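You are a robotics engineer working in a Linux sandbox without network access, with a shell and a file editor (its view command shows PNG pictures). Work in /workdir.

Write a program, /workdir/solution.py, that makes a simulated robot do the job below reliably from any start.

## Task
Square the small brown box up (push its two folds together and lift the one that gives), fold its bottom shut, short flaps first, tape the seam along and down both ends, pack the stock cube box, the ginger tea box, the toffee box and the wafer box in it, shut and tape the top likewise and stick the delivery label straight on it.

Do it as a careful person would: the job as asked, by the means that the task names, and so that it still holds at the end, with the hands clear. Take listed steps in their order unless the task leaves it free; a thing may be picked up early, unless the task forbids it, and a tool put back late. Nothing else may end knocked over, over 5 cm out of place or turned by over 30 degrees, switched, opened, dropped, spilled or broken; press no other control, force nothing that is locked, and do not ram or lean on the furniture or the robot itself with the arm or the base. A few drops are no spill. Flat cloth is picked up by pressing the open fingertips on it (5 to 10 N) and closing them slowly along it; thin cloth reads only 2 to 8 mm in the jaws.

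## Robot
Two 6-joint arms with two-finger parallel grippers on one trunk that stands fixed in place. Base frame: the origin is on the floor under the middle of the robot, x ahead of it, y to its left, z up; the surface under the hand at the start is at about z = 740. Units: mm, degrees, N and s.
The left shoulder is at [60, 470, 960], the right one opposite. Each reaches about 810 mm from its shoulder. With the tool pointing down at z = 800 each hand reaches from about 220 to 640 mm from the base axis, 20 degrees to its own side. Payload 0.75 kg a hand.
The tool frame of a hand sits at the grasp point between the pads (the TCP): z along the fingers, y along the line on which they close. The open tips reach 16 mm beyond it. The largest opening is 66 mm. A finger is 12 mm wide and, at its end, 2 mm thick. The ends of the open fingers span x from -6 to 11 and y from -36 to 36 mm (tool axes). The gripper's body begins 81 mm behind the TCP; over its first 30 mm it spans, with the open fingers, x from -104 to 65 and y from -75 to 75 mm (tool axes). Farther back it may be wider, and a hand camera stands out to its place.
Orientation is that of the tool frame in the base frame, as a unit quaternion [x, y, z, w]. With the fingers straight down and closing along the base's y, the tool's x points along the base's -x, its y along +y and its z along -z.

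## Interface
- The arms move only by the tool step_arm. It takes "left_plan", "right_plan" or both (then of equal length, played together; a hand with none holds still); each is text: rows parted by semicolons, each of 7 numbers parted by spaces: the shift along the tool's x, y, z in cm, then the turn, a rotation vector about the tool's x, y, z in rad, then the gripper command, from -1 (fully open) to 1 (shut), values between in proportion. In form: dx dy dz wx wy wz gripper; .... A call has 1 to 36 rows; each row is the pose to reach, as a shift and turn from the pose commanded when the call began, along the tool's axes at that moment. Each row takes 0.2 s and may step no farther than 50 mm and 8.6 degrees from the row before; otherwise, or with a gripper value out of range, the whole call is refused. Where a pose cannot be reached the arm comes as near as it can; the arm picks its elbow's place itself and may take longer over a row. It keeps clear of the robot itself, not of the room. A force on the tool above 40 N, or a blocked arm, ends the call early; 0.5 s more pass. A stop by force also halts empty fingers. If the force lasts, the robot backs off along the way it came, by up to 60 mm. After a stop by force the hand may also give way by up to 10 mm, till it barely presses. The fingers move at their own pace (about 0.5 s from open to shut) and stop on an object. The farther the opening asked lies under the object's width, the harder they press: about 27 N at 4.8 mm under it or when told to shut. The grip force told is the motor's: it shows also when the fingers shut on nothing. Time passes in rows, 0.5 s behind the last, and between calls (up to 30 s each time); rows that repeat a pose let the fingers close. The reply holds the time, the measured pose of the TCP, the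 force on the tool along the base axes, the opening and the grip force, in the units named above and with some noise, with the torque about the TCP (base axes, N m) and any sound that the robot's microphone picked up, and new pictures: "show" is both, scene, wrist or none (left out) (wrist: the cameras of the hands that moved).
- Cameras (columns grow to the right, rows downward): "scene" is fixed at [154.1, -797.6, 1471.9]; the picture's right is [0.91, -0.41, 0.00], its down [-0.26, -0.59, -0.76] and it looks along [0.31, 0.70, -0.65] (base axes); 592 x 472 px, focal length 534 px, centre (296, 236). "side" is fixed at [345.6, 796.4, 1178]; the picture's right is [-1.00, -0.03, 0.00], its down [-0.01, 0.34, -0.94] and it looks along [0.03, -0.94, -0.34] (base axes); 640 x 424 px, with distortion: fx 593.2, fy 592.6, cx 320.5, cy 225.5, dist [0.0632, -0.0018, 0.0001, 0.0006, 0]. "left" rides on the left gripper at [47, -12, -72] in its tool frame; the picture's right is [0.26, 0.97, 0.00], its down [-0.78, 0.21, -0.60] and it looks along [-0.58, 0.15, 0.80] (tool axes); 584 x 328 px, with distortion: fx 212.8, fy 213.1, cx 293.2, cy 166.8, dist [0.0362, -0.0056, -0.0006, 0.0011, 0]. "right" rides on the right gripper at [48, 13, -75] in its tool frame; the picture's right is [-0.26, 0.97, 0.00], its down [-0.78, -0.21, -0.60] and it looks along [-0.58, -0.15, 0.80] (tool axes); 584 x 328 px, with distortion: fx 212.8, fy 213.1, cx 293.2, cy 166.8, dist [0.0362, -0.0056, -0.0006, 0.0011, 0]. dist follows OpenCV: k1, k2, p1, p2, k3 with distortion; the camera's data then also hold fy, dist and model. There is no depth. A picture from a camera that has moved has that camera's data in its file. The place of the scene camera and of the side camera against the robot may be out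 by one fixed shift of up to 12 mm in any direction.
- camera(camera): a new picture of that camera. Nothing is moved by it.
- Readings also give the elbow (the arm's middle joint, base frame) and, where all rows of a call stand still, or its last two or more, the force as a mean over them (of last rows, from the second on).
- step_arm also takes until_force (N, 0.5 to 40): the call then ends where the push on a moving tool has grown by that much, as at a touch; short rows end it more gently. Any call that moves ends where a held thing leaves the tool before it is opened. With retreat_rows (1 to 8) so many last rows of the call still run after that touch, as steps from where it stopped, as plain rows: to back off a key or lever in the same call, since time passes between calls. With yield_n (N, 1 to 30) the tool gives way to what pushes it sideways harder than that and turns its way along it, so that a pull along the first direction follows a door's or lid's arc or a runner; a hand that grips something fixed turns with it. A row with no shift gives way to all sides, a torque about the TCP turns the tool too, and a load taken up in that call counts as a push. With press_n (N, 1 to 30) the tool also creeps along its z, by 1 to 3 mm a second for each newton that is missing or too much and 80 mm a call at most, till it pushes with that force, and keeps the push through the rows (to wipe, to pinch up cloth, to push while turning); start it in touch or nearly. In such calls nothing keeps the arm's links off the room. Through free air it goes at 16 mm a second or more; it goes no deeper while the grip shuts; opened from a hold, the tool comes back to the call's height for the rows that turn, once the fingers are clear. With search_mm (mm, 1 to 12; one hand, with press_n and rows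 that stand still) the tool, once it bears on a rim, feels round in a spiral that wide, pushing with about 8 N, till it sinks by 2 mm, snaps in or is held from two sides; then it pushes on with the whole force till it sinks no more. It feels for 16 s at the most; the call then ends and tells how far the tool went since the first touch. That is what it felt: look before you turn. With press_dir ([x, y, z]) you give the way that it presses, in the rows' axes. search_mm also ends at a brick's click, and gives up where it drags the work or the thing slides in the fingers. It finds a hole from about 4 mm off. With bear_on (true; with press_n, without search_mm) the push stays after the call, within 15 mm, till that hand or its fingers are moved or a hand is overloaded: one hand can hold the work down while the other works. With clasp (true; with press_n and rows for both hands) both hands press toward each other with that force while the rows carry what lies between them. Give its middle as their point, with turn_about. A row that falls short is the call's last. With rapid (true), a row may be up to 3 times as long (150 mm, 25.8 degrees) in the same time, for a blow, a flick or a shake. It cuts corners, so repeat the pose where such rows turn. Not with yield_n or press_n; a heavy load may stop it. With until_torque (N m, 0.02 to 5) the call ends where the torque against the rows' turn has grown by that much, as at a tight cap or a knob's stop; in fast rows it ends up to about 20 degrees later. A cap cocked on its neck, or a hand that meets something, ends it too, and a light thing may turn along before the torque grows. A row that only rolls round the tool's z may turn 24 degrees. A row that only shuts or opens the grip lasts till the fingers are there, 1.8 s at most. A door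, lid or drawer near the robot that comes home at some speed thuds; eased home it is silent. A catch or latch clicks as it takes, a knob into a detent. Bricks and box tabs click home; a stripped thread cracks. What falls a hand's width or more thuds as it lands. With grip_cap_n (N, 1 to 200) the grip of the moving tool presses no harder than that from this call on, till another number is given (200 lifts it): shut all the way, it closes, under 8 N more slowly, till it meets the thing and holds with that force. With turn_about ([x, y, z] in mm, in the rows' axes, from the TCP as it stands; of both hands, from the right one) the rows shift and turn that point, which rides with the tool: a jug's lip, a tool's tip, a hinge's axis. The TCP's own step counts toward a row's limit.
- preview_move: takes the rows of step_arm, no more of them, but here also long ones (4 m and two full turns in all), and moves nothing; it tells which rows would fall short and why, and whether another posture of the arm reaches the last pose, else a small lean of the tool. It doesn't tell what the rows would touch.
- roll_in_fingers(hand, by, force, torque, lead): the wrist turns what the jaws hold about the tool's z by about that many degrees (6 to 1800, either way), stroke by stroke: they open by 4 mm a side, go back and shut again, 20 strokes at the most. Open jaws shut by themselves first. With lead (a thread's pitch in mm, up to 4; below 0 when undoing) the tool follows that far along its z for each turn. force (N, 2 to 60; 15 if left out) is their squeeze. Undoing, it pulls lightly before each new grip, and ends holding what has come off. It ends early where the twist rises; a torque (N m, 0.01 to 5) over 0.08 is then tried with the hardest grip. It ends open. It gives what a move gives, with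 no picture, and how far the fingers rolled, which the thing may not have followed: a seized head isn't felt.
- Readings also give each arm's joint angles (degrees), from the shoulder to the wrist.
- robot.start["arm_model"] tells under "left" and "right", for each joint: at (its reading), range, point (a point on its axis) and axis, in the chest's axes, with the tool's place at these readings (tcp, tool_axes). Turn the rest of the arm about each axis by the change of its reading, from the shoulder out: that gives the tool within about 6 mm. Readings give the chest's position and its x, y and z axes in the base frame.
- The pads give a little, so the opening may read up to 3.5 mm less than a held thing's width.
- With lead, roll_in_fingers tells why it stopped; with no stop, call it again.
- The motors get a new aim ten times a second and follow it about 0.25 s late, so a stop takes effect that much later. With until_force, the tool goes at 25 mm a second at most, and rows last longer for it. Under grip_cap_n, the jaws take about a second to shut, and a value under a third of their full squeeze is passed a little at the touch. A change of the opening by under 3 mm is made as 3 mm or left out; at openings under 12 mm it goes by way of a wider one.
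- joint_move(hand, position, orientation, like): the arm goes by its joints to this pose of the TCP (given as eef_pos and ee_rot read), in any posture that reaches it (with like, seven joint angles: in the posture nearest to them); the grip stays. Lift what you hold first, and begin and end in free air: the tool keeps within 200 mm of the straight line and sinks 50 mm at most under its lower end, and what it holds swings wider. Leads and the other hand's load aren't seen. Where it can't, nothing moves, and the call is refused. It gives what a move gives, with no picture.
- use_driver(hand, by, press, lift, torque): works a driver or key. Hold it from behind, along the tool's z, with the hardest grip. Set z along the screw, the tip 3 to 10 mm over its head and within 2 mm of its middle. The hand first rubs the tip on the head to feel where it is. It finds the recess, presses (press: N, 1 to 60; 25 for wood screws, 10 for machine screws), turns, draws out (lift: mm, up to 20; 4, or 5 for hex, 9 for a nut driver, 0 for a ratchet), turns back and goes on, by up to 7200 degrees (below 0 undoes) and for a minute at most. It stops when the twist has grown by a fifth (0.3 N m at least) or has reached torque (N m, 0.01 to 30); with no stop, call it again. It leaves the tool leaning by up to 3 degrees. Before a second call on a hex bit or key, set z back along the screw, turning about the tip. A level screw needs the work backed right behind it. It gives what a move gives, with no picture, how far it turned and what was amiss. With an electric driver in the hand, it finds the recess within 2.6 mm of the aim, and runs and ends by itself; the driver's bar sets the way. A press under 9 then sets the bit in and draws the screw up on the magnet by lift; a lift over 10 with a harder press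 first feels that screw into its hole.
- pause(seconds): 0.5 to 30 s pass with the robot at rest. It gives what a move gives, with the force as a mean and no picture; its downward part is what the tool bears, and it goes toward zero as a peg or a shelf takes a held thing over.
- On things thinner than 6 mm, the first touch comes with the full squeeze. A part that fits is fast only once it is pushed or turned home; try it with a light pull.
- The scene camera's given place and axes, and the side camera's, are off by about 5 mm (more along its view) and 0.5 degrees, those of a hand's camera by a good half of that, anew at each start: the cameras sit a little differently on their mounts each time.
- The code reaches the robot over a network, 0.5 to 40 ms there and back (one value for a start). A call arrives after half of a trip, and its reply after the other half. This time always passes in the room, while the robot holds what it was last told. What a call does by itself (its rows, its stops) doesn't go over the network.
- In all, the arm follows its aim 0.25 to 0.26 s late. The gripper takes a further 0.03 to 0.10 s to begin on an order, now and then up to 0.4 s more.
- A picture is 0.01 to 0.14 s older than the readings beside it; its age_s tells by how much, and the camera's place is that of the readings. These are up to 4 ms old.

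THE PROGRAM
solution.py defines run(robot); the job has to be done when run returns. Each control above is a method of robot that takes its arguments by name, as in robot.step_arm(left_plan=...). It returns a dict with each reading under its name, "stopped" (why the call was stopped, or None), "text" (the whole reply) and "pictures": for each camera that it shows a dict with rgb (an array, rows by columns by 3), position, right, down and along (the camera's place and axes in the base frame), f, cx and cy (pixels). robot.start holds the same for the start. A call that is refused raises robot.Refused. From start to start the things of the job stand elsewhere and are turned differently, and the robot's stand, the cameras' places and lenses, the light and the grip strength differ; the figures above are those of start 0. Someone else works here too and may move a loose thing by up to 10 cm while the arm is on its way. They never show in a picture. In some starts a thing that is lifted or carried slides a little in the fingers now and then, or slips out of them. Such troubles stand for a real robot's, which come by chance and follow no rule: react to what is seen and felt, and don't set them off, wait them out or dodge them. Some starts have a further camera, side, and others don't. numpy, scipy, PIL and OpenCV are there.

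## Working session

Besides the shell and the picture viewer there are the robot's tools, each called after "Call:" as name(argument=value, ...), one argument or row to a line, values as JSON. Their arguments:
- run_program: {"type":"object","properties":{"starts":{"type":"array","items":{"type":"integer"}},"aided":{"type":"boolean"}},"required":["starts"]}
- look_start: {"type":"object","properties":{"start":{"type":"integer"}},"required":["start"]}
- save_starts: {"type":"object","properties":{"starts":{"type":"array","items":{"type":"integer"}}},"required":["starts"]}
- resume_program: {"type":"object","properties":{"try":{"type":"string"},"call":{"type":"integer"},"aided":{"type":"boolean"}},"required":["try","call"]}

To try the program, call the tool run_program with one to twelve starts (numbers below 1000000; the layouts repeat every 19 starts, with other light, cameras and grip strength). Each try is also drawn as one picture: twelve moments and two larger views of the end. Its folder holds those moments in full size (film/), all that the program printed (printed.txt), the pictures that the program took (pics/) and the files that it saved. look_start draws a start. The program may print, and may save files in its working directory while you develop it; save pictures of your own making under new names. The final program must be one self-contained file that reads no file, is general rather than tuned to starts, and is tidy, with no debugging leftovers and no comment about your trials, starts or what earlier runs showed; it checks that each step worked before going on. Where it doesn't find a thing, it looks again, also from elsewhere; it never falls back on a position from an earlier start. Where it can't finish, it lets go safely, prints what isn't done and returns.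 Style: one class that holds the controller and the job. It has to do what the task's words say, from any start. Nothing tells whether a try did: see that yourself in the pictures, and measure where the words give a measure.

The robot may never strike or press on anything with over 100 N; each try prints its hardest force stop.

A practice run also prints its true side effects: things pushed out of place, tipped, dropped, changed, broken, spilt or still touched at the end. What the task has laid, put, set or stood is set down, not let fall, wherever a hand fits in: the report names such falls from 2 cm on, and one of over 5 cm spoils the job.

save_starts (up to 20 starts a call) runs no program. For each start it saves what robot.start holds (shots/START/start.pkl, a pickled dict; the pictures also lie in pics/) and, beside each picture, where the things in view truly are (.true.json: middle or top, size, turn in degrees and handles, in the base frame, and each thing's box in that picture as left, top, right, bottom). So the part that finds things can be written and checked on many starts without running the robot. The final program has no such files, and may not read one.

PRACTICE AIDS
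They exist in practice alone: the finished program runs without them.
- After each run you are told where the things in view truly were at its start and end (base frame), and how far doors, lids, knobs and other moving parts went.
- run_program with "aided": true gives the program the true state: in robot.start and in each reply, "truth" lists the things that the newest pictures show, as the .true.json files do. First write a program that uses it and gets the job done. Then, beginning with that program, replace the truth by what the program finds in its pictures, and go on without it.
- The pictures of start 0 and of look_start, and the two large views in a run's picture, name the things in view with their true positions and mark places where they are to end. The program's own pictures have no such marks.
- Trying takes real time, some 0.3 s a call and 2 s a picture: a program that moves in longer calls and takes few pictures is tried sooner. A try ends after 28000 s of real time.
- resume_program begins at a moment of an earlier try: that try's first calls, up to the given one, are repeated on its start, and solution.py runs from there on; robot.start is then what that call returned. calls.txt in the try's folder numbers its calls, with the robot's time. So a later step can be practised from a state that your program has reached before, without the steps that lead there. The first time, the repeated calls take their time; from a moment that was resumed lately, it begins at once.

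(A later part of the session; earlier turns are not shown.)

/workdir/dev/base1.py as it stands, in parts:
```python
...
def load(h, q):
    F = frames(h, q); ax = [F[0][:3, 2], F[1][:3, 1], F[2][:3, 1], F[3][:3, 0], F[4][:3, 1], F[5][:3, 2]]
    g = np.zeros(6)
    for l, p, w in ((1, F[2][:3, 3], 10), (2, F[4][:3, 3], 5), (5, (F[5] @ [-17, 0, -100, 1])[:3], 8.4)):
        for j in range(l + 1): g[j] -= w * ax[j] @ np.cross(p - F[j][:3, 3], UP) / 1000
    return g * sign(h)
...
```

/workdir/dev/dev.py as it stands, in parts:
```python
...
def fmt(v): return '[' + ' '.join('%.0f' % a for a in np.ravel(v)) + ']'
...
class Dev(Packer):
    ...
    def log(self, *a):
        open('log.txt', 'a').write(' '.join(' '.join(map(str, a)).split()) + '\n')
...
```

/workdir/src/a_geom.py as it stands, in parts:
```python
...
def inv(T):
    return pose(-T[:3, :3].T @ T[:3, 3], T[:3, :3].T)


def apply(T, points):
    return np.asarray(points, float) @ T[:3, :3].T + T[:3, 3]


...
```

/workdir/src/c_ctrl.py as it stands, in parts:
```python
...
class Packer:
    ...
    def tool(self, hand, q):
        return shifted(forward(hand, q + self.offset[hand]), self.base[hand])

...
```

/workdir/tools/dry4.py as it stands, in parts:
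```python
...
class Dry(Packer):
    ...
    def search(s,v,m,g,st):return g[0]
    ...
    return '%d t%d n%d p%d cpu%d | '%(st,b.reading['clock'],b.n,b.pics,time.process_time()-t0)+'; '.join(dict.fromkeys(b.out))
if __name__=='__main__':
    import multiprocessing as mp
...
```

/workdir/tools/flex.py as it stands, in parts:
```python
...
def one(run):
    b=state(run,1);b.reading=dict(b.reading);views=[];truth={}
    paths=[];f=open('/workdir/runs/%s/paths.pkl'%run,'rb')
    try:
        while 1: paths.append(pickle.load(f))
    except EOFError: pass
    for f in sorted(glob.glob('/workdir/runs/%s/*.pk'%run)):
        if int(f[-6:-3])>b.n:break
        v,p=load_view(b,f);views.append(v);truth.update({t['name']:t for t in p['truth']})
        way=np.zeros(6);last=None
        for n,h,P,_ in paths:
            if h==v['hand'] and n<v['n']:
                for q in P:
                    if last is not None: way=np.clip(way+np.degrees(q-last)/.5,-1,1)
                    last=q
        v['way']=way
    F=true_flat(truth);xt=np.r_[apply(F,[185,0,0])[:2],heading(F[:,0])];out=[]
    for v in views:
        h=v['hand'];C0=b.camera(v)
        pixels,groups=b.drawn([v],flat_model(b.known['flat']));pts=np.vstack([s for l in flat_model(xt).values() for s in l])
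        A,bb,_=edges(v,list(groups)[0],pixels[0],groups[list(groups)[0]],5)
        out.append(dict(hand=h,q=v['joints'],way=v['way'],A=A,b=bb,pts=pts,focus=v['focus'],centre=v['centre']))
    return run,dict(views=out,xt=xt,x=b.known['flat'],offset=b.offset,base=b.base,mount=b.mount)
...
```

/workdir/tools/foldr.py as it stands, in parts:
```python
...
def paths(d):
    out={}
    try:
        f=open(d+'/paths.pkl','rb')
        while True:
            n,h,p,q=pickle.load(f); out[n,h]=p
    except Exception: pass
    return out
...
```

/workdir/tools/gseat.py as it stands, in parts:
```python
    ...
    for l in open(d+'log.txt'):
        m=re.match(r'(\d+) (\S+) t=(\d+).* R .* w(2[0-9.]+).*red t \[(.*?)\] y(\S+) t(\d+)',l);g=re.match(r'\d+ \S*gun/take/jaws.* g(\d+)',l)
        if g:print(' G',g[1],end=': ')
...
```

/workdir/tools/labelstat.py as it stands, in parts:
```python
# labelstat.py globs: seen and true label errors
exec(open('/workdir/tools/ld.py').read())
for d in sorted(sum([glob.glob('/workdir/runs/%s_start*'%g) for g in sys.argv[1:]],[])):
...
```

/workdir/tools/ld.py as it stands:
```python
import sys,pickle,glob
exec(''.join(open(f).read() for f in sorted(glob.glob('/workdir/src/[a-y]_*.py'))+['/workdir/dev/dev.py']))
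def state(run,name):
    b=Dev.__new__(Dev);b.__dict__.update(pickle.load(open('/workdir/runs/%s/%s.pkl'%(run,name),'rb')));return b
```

View /workdir/view/a.png

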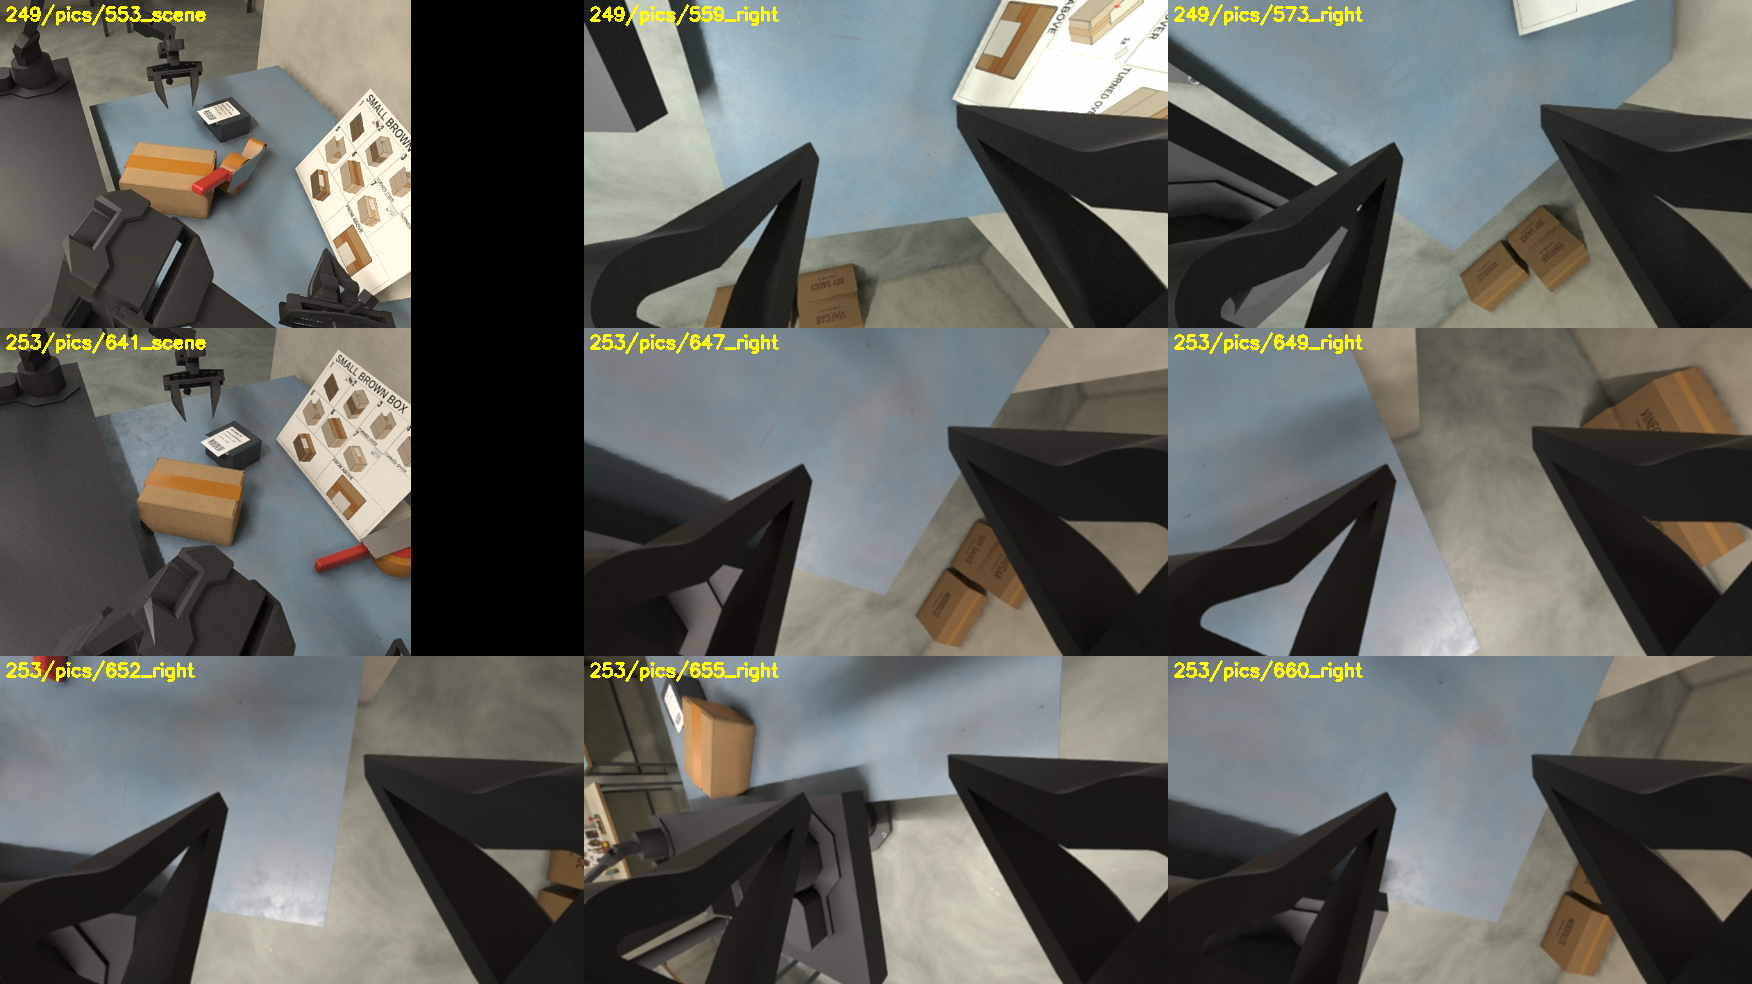

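```bash
cd /workdir && cat tools/gdrops.py; python3 - <<'E'
import glob,re
for f in sorted(glob.glob('runs/0[789]*_start*/log.txt')+glob.glob('runs/1*_start*/log.txt')):
    L=open(f).read().split('\n')
    for i,l in enumerate(L):
        if l.startswith('TROUBLE') and 'held thing' in l and ('tape:' in l or 'find_gun' in l):
            j=max(k for k in range(i) if 'held thing' in L[k])
            row=re.search(r'row (\d+)',L[j])[1]
            calls=[x for x in L[:j] if re.match(r'\d+ ',x)]
            nxt=next((x for x in L[j-2:] if 'red t [' in x),'')
            w=[a.split(':')[0] for a in re.findall(r"'(\w+:\d+)'",l)]
            k=0
            while 'travel' in calls[-1-k].split()[1]:k+=1
            print(f.split('/')[1].replace('start',''),'top' if 'the top' in l else 'bot' if 'bottom' in l else 'fnd','/'.join(w[2:-1]),'leg',k,'row',row,re.search(r'R (\[.*?\])',calls[-1])[1],'->',(re.search(r'red t (\[.*?\] y\S+ t\d+)',nxt) or [0,'?'])[1])
E
```

```text
import re,glob,sys
for d in sorted(glob.glob('/workdir/runs/0[5-9]*/log.txt')):
    L=open(d).read().split('\n')
    for i,l in enumerate(L):
        if l.startswith('TROUBLE') and 'held thing left' in l and ('gun' in l or 'roll' in l or 'tape:' in l):
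            before=[x for x in L[max(0,i-6):i] if re.match(r'\d+ \S+ t=',x)]
            g=[re.search(r'red t \[.*?\] y\S+ t\d+',x)[0] for x in L[max(0,i-4):i+25] if re.search(r'red t \[',x)]
            w=[x for x in before if 'anchor' not in x][-1:]
            print(d.split('/')[-2],l.split()[1],[x.split()[1][-40:]+' '+re.search(r'R \[.*?\]',x)[0] for x in w if re.search(r'R \[.*?\]',x)],g[-1:] )
078_29 bot put_back/put/reach/travel leg 7 row 32 [544 -685 1124] -> [822 -597 769] y-8 t0
081_60 bot put_back/put/reach/travel leg 8 row 11 [450 -529 970] -> [404 -290 769] y-120 t0
081_65 top put_back/put/move leg 0 row 6 [412 -602 826] -> [459 -600 890] y11 t78
081_68 bot put_back/put/reach/travel leg 4 row 5 [422 -590 925] -> [451 -255 767] y31 t176
091_118 bot put_back/put/reach/travel leg 8 row 19 [405 -585 890] -> [540 -461 1078] y24 t64
091_118 top put_back/put/reach/travel leg 3 row 20 [460 -587 1028] -> [631 -441 769] y-3 t0
095_222 bot take_gun/move leg 0 row 35 [367 -718 825] -> [450 -653 769] y-40 t0
095_222 fnd fetch_gun/draw/move leg 0 row 19 [505 -502 999] -> [572 -479 902] y12 t84
095_222 fnd fetch_gun/draw/move leg 0 row 18 [502 -502 999] -> [573 -479 906] y14 t84
095_222 fnd fetch_gun/draw/move leg 0 row 29 [549 -495 1011] -> [489 -545 894] y-166 t93
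102_249 top put_back/put/reach/travel leg 3 row 23 [453 -567 1028] -> [485 -169 815] y32 t90
102_253 top put_back/put/reach/travel leg 3 row 31 [471 -630 954] -> [688 -391 768] y-3 t174
```

```bash
cd /workdir && sed -n '/^# -* the gun\|^def gun_grip/,/^def label_grip/p' src/b_ways.py | head -90; sed -n '/^ROLL/,/^def label_model/p' src/b_things.py; sed -n 1,75p src/f_carry.py
```

```text
def gun_grip(slant):
    return tip([slant / 2 - 42.5, -18, -18], axes(lean(EX, slant), y=-EY))


def gun_drawing(x, place, along, slant, turn):
    grip = shifted(gun_grip(slant), -along * EX) @ pose(R=rot(UP, turn))
    return [*descent(gun_pose(x) @ grip), gun_pose(place) @ grip]


def gun_hanging(x, place, along, slant, turn, around):
    """Held lightly by its handle's end, the gun swings down in the jaws. So it is turned, and laid down nose first."""
    def hand(point, toward, slant, turn):
        return pose(point, rot(UP, toward) @ gun_grip(slant)[:3, :3] @ rot(UP, turn))
    pivot, over = [-40 - along, -18, 0], 180 * round(x[3])
    start = np.r_[apply(gun_pose(x), pivot)[:2], TABLE + 26]
    arc = [apply(gun_pose(place) @ about([154, 0, -29], EY, a), pivot) for a in (80, 70, 58, 45, 30, 15, 0)]
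    first, last = (np.r_[p[:2], arc[0][2] + 25] for p in (start, arc[0]))
    return [*descent(hand(start, x[2], slant, turn)), hand(first, x[2], 0, turn),
            hand((first + last) / 2, x[2] + (wrap(place[2] + over - x[2]) + around) / 2, 0, turn),
            *[hand(p, place[2], a, turn + over) for p, a in zip([last, last, *arc], (0, 30, 30, 30, 30, 20, 10, 0, 0))]]


def gun_picking(x, slant, aside, turn, nearer):
    """The gun is gripped, drawn nearer and round, and rolled up on its sole: lifted as it lies, it would tip."""
    G, grip = gun_pose(x + [-nearer, 0, turn, 0]), gun_grip(slant)
    way = [G @ about([148, -57, -29], rot(UP, -aside) @ EY, a) @ grip for a in (0, 17, 34, 51, 68)]
    lifted = about(way[-1][:3, 3], rot(UP, x[2] + turn - aside) @ EY, 10) @ way[-1]
    return [*descent(gun_pose(x) @ grip), gun_pose(x) @ grip, *way, shifted(lifted, 60 * UP)]


def dragging(point, pull, turn, slant=6):
    """The shut right hand comes down on a point, goes along and rises."""
    return [tip(point + share * pull + z * UP, rot(UP, turn) @ axes(lean(EX, slant), x=EY))
            for share, z in ((0, 41), (0, 0), (1, 0), (1, 41))]


def dragged(x, along, pull):
    """Where that leaves the carton, which trails behind the finger, less so from its left end."""
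    turned = x[2] + math.degrees(pull @ lying(x)[:3, 1] * max(along, along / 2) / (along ** 2 + 110 ** 2))
    return np.r_[(apply(lying(x), along * EX) + pull - rot(UP, turned) @ EX * along)[:2], turned]


def squaring_stop(x, heel, slant, side):
    """The shut left hand at the flat carton's left fold: above, down on the table, following the rising wall, off."""
    F = lying(x) @ pose([-185, 0, 0])
    steps = [(-14, 55, slant), (-11, -2, slant), (-5, 8, slant), (26, 14, 36), (45, 27, 43),
             (14, 32, 43), (-75, 125, 43)]
    return [F @ tip([u, 0, z], rot(EX, heel) @ axes(lean(EX, a), x=side * EY)) for u, z, a in steps]


def squaring_lift(x, slant, y, side):
    """The open right hand pushes the right fold and lifts it, then both tips bend the tube past square.

    The carton only buckles open if it is pushed right at the crease: one tip lies on it and sets the other's height.
    """
    def arc(angle, pivot, radius, height=0.0):
        return pivot + radius * cos(angle), height + (radius - height) * sin(angle)
    steps = [(383, 70), (383, 3.5), (358, 3.5), *[arc(a, 209, 150, 3.5) for a in (6, 12, 20)], arc(30, 207, 150, 3.5),
             arc(45, 211, 150, 3.5), arc(60, 211, 150, 3.5), arc(75, 242, 148), arc(90, 268, 146), arc(90, 270, 142),
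             arc(105, 272, 139), arc(120, 274, 140), arc(135, 276, 142),
             *[arc(a, 275, 152) for a in (125, 113, 101, 90)], (300, 160), (320, 215)]
    F = lying(x) @ pose([-191, 0, 0])
    return [F @ tip([u, y, z], axes(lean(-EX, slant if k < 7 else 6), y=side * EX), 33 * side)
            for k, (u, z) in enumerate(steps)]


def squared(x):
    """The tube that squaring makes of a flat carton."""
    return np.r_[apply(lying(x), [4, 0, 0])[:2], x[2] + 90, 13, np.zeros(4)]


def standing_up(x, B, along, slant, side):
    """A pinch on the upper one of the tube's bottom flaps, and the way that stands the tube at B by it."""
    L, flap = box_pose('tube', x), hinge(RIGHT, 0, x[3]) @ pose([0, along, 30])
    lifting, hanging = (flap @ pose(R=rot(EY, a)) @ tip([0, 0, 0], axes(lean(-EY, slant), y=side * EX))
                        for a in (-18, 0))
    way = [(L, 880, 0), (between(L, B, .4), 935, .5), (B, 925, 1), (B, B[2, 3], 1)]
    way = [pose([*T[:2, 3], z], T[:3, :3]) @ between(lifting, hanging, share) for T, z, share in way]
    return [back(L @ lifting, 65), L @ lifting, *way, back(way[-1], 80)]


def folding(B, crease, short, side, slant):
    """The shut hand folds a flap by bearing on its edge with the fingers' flank; a short one far past level.

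    The flank slopes so much that it presses the light box down more than it pushes it away.
    """
    steps = [(a, 36, sink, 77) for a, sink in ((-3, -40), (-3, -4), (3, 8), (15, 8), (30, 6), (45, 5), (60, 4))]
    steps += [(76, 18, 3, 76)] + ([(92, 5, 2, 72), (112, 5, 2, 68), (130, 5, 2, 66)] if short else [(91, -15, 8, 74)])
    poses = []
    for angle, tilt, sink, radius in steps:
ROLL, ROLLER = np.array([36, 10, 0.]), np.array([141, -49, 0.])


def flat_model(x):
    """The flat carton about its middle: x from its left fold to its right one, y toward its top flaps."""
    sheets = [(-184, 7, -35, 12, 124), (-33, 12.5, 183, 12.5, 128), (-184, 1, 34, 1, 128), (36, 1, 184, 4, 124)]
    shapes = [apply(lying(x), [(u, s * half, z) for u, z in ((left, low), (right, high)) for s in (1, -1)])
              for left, low, right, high, half in sheets]
    return {CARD: shapes + [corners(block(lying(x), [-183, -123, 4], [183, 123, 7]))]}


def flat_solids(x):
    return [block(lying(x), [-185, -128, 0], [185, 128, 13])]


def upright_model(x):
    """The upright box with its floor."""
    return {CARD: [corners(solid) for solid in (*box_solids('upright', x), footprint(x, -4))]}


def goods_solids(name, x):
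    """One of the goods; x[3] tells on which face it lies."""
    half = np.array(GOODS[name][1])[FACES[round(x[3])]] / 2
    return [(lying(x, TABLE + half[2]), half)]


def goods_look(name):
    others = [colour for colour, _ in GOODS.values() if colour != GOODS[name][0]]
    return GOODS[name][0] + '/white ' + ' '.join(others)


def gun_pose(x):
    """The frame of the tape gun: x from its handle to its roller, z along its roll's axis. x[3] tells how it rests."""
    over, tipped, height = ((0, 0, 29), (180, 0, 27), (90, 6, 46), (-90, -21, 49))[round(x[3])]
    return lying(x, TABLE + height) @ pose(R=rot(EX, over) @ rot(UP, tipped))


def gun_arc(radius, z, angles=range(0, 360, 15)):
    return [ROLL + (radius * cos(a), radius * sin(a), z) for a in angles]


def gun_model(G, flipped=False):
    """Roll, core and handle, as far as the plate leaves them in sight."""
    edge, face = (22.2, -24) if flipped else (-99, 25)
    handle = [(x, -18 + s * y, t * z) for x in (-152.5, -23) for y, z in ((11, 11), (7, 16))
              for s in (1, -1) for t in (1, -1)]
    roll, core = (np.maximum(arc, [-99, edge, -99])
                  for arc in (gun_arc(54.3, -24) + gun_arc(54.3, 24), gun_arc(37.5, face)))
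    return {'tape red/card white': [apply(G, roll)], 'red/white': [apply(G, core), apply(G, handle)]}


# The edges of roll, core, plate and neck that show to the camera of a hand that holds the gun.
GUN_EDGES = np.vstack([gun_arc(54.3, 24, range(110, 260, 3)), gun_arc(37.9, 24, range(110, 260, 3)),
                       gun_arc(54.3, -24, range(182, 226, 2)), np.linspace([-30, -35.8, -25.6], [8, -35.8, -25.6], 16),
                       np.linspace([-38, 22.2, -25.6], [-24, 22.2, -25.6], 8),
                       np.linspace([-23.3, -28, -25.6], [-23.3, -8, -25.6], 16)])


def gun_load(grip):
    """Balls that cover the gun, and where its weight acts, in the frame of a tool that holds it."""
    balls = np.array([(35, 11, 0, 58), (95, -25, 0, 36), (135, -42, 0, 32), (-70, -18, 0, 22), (-105, -18, 0, 22),
                      (-138, -18, 0, 22)], float)
    return np.column_stack([apply(inv(grip), balls[:, :3]), balls[:, 3]]), np.r_[inv(grip)[:3, 3], 4.5]


def gun_solids(x):
    G = gun_pose(x)
    roll = [block(G @ pose(ROLL, rot(UP, a)), [-50, -27, -29], [50, 27, 29]) for a in (0, 60, 120)]
    return roll + [block(G, [-154, -30, -29], [-20, -6, 16]), block(G, [80, -62, -29], [154, 10, 27])]


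def label_model(x):

    # -------------------------------------------------------------- carrying things

    def take(self, hand, name, script, options, width, opening, force):
        """Closes a hand on a thing, the best way that a script gives, and gives the option for that way.

        A way goes down to the grip in three poses; the fourth is where the thing would be put back.
        """
        def plan():
            option, _ = self.best(options, lambda *o: self.rate(hand, script(*o), (name, 'table'), opening)[0])
            self.reach(hand, script(*option), (name, 'table'))
            return option, script(*option)
        for _ in range(5):
            self.opening[hand], before = opening, self.known[name]
            plan()
            change = self.see(hand, name, here=True) - before
            if abs(change[3]) > .5:
                raise RuntimeError('the %s has tipped over' % name)
            if np.linalg.norm(change[:2]) > 15:
                continue
            self.opening[hand] = opening
            option, way = plan()
            self.move({hand: way[1]}, mm=16)
            self.settle(hand)
            if self.unmoved(hand, name):
                self.move({hand: way[2]}, mm=8)
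                if -5 < self.jaws(hand, 0, rows=6, grip_cap_n=force) - width < 9:
                    self.holding[hand] = (name, way, opening, width)
                    del self.solids[name]
                    return option
                self.jaws(hand, opening, grip_cap_n=200)
            self.move({hand: way[1::-1]}, mm=16)
        raise RuntimeError('the fingers missed the %s' % name)

    def put(self, hand, way, opening, into=None):
        """Sets what a hand holds down at the end of a way, and goes back along it."""
        self.reach(hand, way, ('table',))
        if into and not self.unmoved(hand, into):
            raise RuntimeError('the box has been moved')
        self.move({hand: way[1:-1]}, mm=14)
        self.settle(hand)
        self.move({hand: way[-1]}, mm=6)
        self.unload(hand)
        self.jaws(hand, opening, rows=3)
        self.move({hand: way[1::-1] if into else descent(way[-1])[0]}, mm=14, grip_cap_n=200)

    def lost(self, hand):
        return hand in self.holding and self.reading[hand + '_width'] < self.holding[hand][3] - 7

    def unload(self, hand):
        self.load[hand], self.held[hand] = np.zeros(4), np.zeros((0, 4))
        return self.holding.pop(hand)[0]

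    def put_back(self, hand):
        name, way, opening, _ = self.holding[hand]
        self.put(hand, way[:2:-1], opening)
        self.note(name, self.known[name])

    def draw(self, hand, name, script, options, *grasp):
        """Draws a thing over the table, to a place that comes first in each of a script's options."""
        place, *_ = self.take(hand, name, script, options, *grasp)
        _, way, *grasp = self.holding[hand]
        self.known[name], self.holding[hand] = place, (name, way[:3] + way[-1:], *grasp)
        self.move({hand: way[3:]}, mm=7, deg=3)
        self.put_back(hand)
        self.see(hand, name, here=True)

    def drag(self, name, point, pull, turns, force, slants=(6,)):
        """Draws a thing over the table by bearing on it with the shut right hand."""
        options = [(abs(slant) / 4, turn, slant) for turn in turns for slant in slants]
        way, _ = self.choose('right', partial(dragging, point, pull), options, (name, 'table'), 0)
        self.opening['right'] = 0
        self.reach('right', way, (name, 'table'))
        self.move({'right': way[1]}, mm=12)
        self.move({'right': [shifted(way[2], -(force and self.bear('right', force)) * UP), way[3]]}, mm=6)
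```

```bash
cd /workdir && cat > tools/seatlog.py <<'E'
# seatlog.py globs: the gun's true seat in the jaws (angle about the jaw axis, tool point in the gun frame) while it is carried
exec(open('/workdir/tools/ld.py').read())
def legs(d):
    m=state(d.split('/')[-1],'m1'); P={}
    f=open(d+'/paths.pkl','rb')
    while True:
        try: n,h,p,q=pickle.load(f)
        except EOFError: break
        if h=='right': P[n]=p
    out=[]
    for l in open(d+'/log.txt'):
        a=re.match(r'(\d+) (\S*(take_gun|tape/put_back)\S*) .*R \[(.*?)\].* w([\d.]+)',l)
        if not a or int(a[1]) not in P: continue
        g=re.search(r'red t \[(.*?)\]',l); n=int(a[1]); T=m.tool('right',P[n][-1]); T[:3,3]=np.array(a[4].split(),float)
        c=apply(inv(T),np.array(g[1].split(),float)) if g else None
        out.append((n,a[3][-4:],'travel' in a[2],c,float(a[5]),P[n],m))
    return out
if __name__=='__main__':
  for d in sorted(sum([glob.glob('/workdir/runs/%s'%g) for g in sys.argv[1:]],[])):
    s=d.split('/')[-1].replace('start','');last=None
    for n,k,tr,c,w,p,m in legs(d):
        if tr and w<30 and c is not None and np.linalg.norm(c)<120:
            if k!=last: s+=' |%s %d'%(k,n); last=k; prev=None
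            if prev is None or np.abs(prev-c).max()>6: s+=' '+fmt(c[::2]); prev=c
    print(s)
E
python3 tools/seatlog.py '102_*' '091_start118' '081_start60' '081_start68' '097_*' '101_*'
```

```text
081_60 |_gun 128 [31 19] |back 133 [30 19]
081_68 |_gun 168 [41 12] [40 5] |back 190 [38 4] [43 8]
091_118 |_gun 133 [43 1] [48 0] |back 138 [45 -0] [37 4] |_gun 196 [46 -2] [55 4] |back 201 [51 1] [41 7] [42 13] |_gun 221 [41 3] [48 1] [43 -3] [40 -0] |back 283 [41 -0] [31 4] |_gun 303 [41 0] [46 1] |back 325 [46 -3] [38 2] |_gun 626 [44 0] [46 -2] |back 647 [46 -3]
097_222 |_gun 167 [39 4] [32 2] [38 -4] |back 197 [43 -8] [32 -7] [37 -11] |_gun 241 [38 -0] [41 1] |back 269 [43 3] [39 1] [45 1] |_gun 533 [38 -2] [40 -2] |back 554 [47 5] [48 4]
097_228 |_gun 153 [43 14] |back 174 [45 11] |_gun 428 [42 14] |back 449 [44 12] [51 10]
097_229 |_gun 131 [45 16] [43 11] [33 10] [44 16] |back 156 [51 5] [46 8] [48 14] |_gun 410 [43 15] [43 9] |back 434 [43 10] [46 15]
097_230 |_gun 216 [44 7] [45 -1] |back 237 [43 -2] |_gun 482 [46 0] [44 3] |back 503 [43 -3]
097_231 |_gun 128 [42 -2] |back 150 [40 -2] [39 -3] |_gun 414 [45 -2] |back 435 [42 -1] [42 -5]
097_232 |_gun 128 [45 3] |back 150 [41 -2] [35 1] |_gun 411 [41 -0] [44 -3] |back 432 [42 -4] [32 1]
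097_233 |_gun 142 [40 2] [43 5] |back 164 [45 4] [42 3] |_gun 423 [44 6] [37 5] |back 444 [41 9] [46 4]
097_234 |_gun 179 [43 10] [47 -1] [50 6]
097_46 |_gun 159 [37 5] |back 180 [39 7] [38 4] |_gun 444 [39 5] [39 6] |back 465 [40 5] [38 5]
097_56 |_gun 141 [44 5] |back 162 [43 2] |_gun 400 [42 5] |back 421 [44 1]
101_241 |_gun 199 [32 -3] [38 2] |back 221 [41 1] [32 -2] [43 -3] |_gun 504 [45 3] [33 2] [42 -4] |back 531 [38 6] [34 -1] [42 0]
101_243 |_gun 182 [47 -2] |back 203 [41 -2] [41 -3] |_gun 480 [45 -5] |back 501 [39 -0] [47 -1] [34 -0]
101_245 |_gun 172 [46 16] [33 8] [45 14] |back 200 [46 6] [46 12] |_gun 446 [44 18] [44 13] |back 467 [45 13] [42 17]
102_247 |_gun 154 [39 13] [41 15] |back 176 [42 13] [50 8] |_gun 441 [38 13] [39 15] [39 10] |back 462 [41 13] [49 8]
102_248 |_gun 136 [44 12] |back 141 [43 10] [45 11] |_gun 162 [42 13] |back 167 [44 14] [45 15] |_gun 218 [39 14] [43 13] |back 247 [52 16] [54 17] |_gun 306 [42 15] |back 328 [46 11] [48 13] |_gun 583 [42 14] |back 589 [51 12] [50 13] |_gun 625 [44 12] |back 646 [45 10] [43 8]
102_249 |_gun 205 [43 2] |back 227 [40 1] |_gun 474 [40 3] |back 495 [42 9]
102_250 |_gun 128 [41 -2] [43 0] |back 150 [43 -2] [41 -4] |_gun 421 [39 3] [43 9] |back 442 [37 9] [42 7] [43 3] [31 5]
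102_251 |_gun 128 [44 -0] [54 0] |back 150 [49 -5] [41 -0] [41 3] |_gun 425 [45 -2] |back 447 [48 -4] [42 -5] [36 3]
102_252 |_gun 141 [42 3] |back 163 [39 4] |_gun 476 [43 3] |back 497 [42 5] [40 3]
102_253 |_gun 198 [53 7] [47 1] [53 9] [51 5] [45 -1] [43 -1] [48 7] |back 281 [43 -3] [53 1] [29 5] |_gun 558 [48 5] [45 -1] [46 6] |back 579 [44 -3] [51 -2]
102_255 |_gun 162 [39 6] [41 5] |back 184 [42 6] [42 2] |_gun 440 [39 5] [41 4] |back 461 [41 8] [43 2]
```

```bash
cd /workdir && ls && wc -l src/*.py && cmp solution.py bak/final100.py
```

```text
bak
dev
exp
lg
lt
mk.sh
mk2.sh
pics
runs
shots
solution.py
sq
src
src_old
start0
tools
trs
view
   212 src/a_geom.py
    43 src/b_box.py
   102 src/b_see.py
   129 src/b_things.py
   239 src/b_ways.py
   395 src/c_ctrl.py
   123 src/d_look.py
   156 src/e_find.py
   176 src/f_carry.py
   790 src/g_job.py
     4 src/z_run.py
  2369 total
```

```bash
cd /workdir && cat src/f_carry.py
```

```text
    # -------------------------------------------------------------- carrying things

    def take(self, hand, name, script, options, width, opening, force):
        """Closes a hand on a thing, the best way that a script gives, and gives the option for that way.

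        A way goes down to the grip in three poses; the fourth is where the thing would be put back.
        """
        def plan():
            option, _ = self.best(options, lambda *o: self.rate(hand, script(*o), (name, 'table'), opening)[0])
            self.reach(hand, script(*option), (name, 'table'))
            return option, script(*option)
        for _ in range(5):
            self.opening[hand], before = opening, self.known[name]
            plan()
            change = self.see(hand, name, here=True) - before
            if abs(change[3]) > .5:
                raise RuntimeError('the %s has tipped over' % name)
            if np.linalg.norm(change[:2]) > 15:
                continue
            self.opening[hand] = opening
            option, way = plan()
            self.move({hand: way[1]}, mm=16)
            self.settle(hand)
            if self.unmoved(hand, name):
                self.move({hand: way[2]}, mm=8)
                if -5 < self.jaws(hand, 0, rows=6, grip_cap_n=force) - width < 9:
                    self.holding[hand] = (name, way, opening, width)
                    del self.solids[name]
                    return option
                self.jaws(hand, opening, grip_cap_n=200)
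            self.move({hand: way[1::-1]}, mm=16)
        raise RuntimeError('the fingers missed the %s' % name)

    def put(self, hand, way, opening, into=None):
        """Sets what a hand holds down at the end of a way, and goes back along it."""
        self.reach(hand, way, ('table',))
        if into and not self.unmoved(hand, into):
            raise RuntimeError('the box has been moved')
        self.move({hand: way[1:-1]}, mm=14)
        self.settle(hand)
        self.move({hand: way[-1]}, mm=6)
        self.unload(hand)
        self.jaws(hand, opening, rows=3)
        self.move({hand: way[1::-1] if into else descent(way[-1])[0]}, mm=14, grip_cap_n=200)

    def lost(self, hand):
        return hand in self.holding and self.reading[hand + '_width'] < self.holding[hand][3] - 7

    def unload(self, hand):
        self.load[hand], self.held[hand] = np.zeros(4), np.zeros((0, 4))
        return self.holding.pop(hand)[0]

    def put_back(self, hand):
        name, way, opening, _ = self.holding[hand]
        self.put(hand, way[:2:-1], opening)
        self.note(name, self.known[name])

    def draw(self, hand, name, script, options, *grasp):
        """Draws a thing over the table, to a place that comes first in each of a script's options."""
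        place, *_ = self.take(hand, name, script, options, *grasp)
        _, way, *grasp = self.holding[hand]
        self.known[name], self.holding[hand] = place, (name, way[:3] + way[-1:], *grasp)
        self.move({hand: way[3:]}, mm=7, deg=3)
        self.put_back(hand)
        self.see(hand, name, here=True)

    def drag(self, name, point, pull, turns, force, slants=(6,)):
        """Draws a thing over the table by bearing on it with the shut right hand."""
        options = [(abs(slant) / 4, turn, slant) for turn in turns for slant in slants]
        way, _ = self.choose('right', partial(dragging, point, pull), options, (name, 'table'), 0)
        self.opening['right'] = 0
        self.reach('right', way, (name, 'table'))
        self.move({'right': way[1]}, mm=12)
        self.move({'right': [shifted(way[2], -(force and self.bear('right', force)) * UP), way[3]]}, mm=6)

    def grip_for(self, hand, name, solid, grips):
        """The best of some grips on one of the goods, and its merit."""
        return self.best(grips, lambda *grip: self.rate(hand, goods_picking(solid, *grip), (name, 'table'), OPEN)[0])

    def lift_goods(self, hand, name, grips):
        """Picks up one of the goods, and gives the tool's pose in its frame."""
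        def script(*grip):
            return goods_picking(self.solids[name][0], *grip)
        half = self.solids[name][0][1]
        pitch, _, side = self.take(hand, name, script, grips, 2 * half[1] - 1, OPEN, 6)
        grip = shifted(goods_grip(half, pitch, 0, side), (self.at(hand) - self.aim(hand))[2, 3] * UP)
        self.load[hand] = GOODS_LOAD
        self.held[hand] = np.array([[*apply(inv(grip), [x, 0, 0]), half[2]] for x in (-24, 0, 24)])
        self.move({hand: self.holding[hand][1][4:]}, mm=14)
        return grip

    def handy(self, name, x):
        """The merit of the right hand's grip for packing one of the goods that lies at x."""
        return self.grip_for('right', name, goods_solids(name, x)[0], PACKING_GRIPS)[1]

    def free_spots(self, name):
        """The spots on the left of the table where one of the goods would lie clear of everything."""
        spots = [np.r_[x, y, turn, self.known[name][3]] for y in np.arange(-40, self.table[1] - 50, 40)
                 for x in np.arange(max(self.table[0] + 38, 265), 510, 45) for turn in range(-165, 180, 45)]
        return [x for x in spots if gap(goods_solids(name, x)[0], self.obstacles((name,))) > 25]

    def draw_goods(self, name, free=lambda x: True):
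        """Draws one of the goods nearer, best to a free spot, if it can only be gripped askew, or else not at all."""
        def script(x, *grip):
            return goods_picking(self.solids[name][0], *grip)[:3] + goods_picking(goods_solids(name, x)[0], *grip)[2:3]

        def liftable(x):
            return max(self.grip_for(hand, name, goods_solids(name, x)[0], LEVEL_GRIPS)[1] for hand in SIDE)

        def merits(x):
            for share in (1, .5):
                yield 3 * gap(goods_solids(name, start + share * (x - start))[0], self.obstacles((name,))) - 45 * share
            if gripped:
                yield self.rate(hand, script(x, *grips[hand][0]), (name, 'table'), OPEN)[0] + 15
            yield liftable(x) - 12 * (not free(x))
        start, (solid,) = self.known[name], self.solids[name]
        if liftable(start) >= 0:
            return
        grips = {hand: self.grip_for(hand, name, solid, SHIFTING_GRIPS) for hand in SIDE}
        hand = max(SIDE, key=lambda h: grips[h][1])
        gripped = grips[hand][1] > -12
        across, turns = (range(-40, 81, 40), range(-75, 76, 25)) if gripped else (range(-40, 161, 40), [0])
        places = [start + [*shift, 0] for shift in itertools.product(range(-120, 41, 40), across, turns)]
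        (place,), _ = self.best([(math.dist(x[:2], (430, 60)) / 20 + abs(x[2] - start[2]) / 15, x) for x in places],
                                lambda x: least(merits(x)))
        if gripped:
            options = [(cost, place, *grip) for cost, *grip in SHIFTING_GRIPS]
            self.draw(hand, name, script, options, 2 * solid[1][1], OPEN, 6)
        else:
            top = np.r_[self.see('right', name)[:2], TABLE + 2 * solid[1][2] + 4]
            self.drag(name, top, np.r_[place[:2] - top[:2], 0], range(-180, 180, 30), 6, (20, 32, 44, -20, -32, -44))
            self.note(name, place)
            self.see('right', name)

    def shift_goods(self, name, spots):
        """Sets one of the goods on one of some spots, best where the right hand can take it; tells whether it could."""
        def spot_for(hand, grip):
            def merit(x):
                way = descent(goods_solids(name, x)[0][0] @ grip)
                found = self.rate(hand, way, (name, 'table'), OPEN, load=GOODS_LOAD)[0]
                return found if found < WORST else found + np.clip(self.handy(name, x) - 20, -12, 0)
            return self.best([(abs(x[1]) / 100 + max(self.table[0] + 75 - x[0], 0) / 8, x) for x in spots], merit)
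        self.draw_goods(name)
        solid, = self.solids[name]
        grips = {hand: self.grip_for(hand, name, solid, SHIFTING_GRIPS) for hand in SIDE}
        merits = {hand: merit - abs(roll) / 1.5 + 4 * SIDE[hand] for hand, ((pitch, roll, side), merit) in grips.items()
                  if merit > WORST and spot_for(hand, goods_grip(solid[1], pitch, 0, side))[1] > -12}
        if not merits:
            return False
        hand = max(merits, key=merits.get)
        grip = self.lift_goods(hand, name, SHIFTING_GRIPS)
        (spot,), _ = spot_for(hand, grip)
        self.put(hand, descent(goods_solids(name, spot)[0][0] @ grip), OPEN)
        self.note(name, spot)
        return True

    def choose_both(self, script, options, openings, ignore=()):
        """The ways that a script gives the two hands for the best of its options, and their merit."""
        def merits(*option):
            for hand, opening in zip(SIDE, openings):
                yield self.rate(hand, script(hand, *option), ('box', *ignore), opening)[0]
        option, merit = self.best(options, lambda *o: least(merits(*o)))
        return {hand: script(hand, *option) for hand in SIDE}, merit

    def together(self, ways, openings, ignore=('box',)):
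        """Takes both hands to the beginnings of their ways."""
        for hand, opening in zip(SIDE, openings):
            self.opening[hand] = opening
            self.reach(hand, ways[hand], ignore)
            self.busy.add(hand)
        self.busy.clear()

    def both(self, ways, first, last, mm):
        """Moves both hands through a stretch of their ways."""
        self.move({hand: ways[hand][first:last + 1] for hand in SIDE}, mm=mm, deg=6)
```

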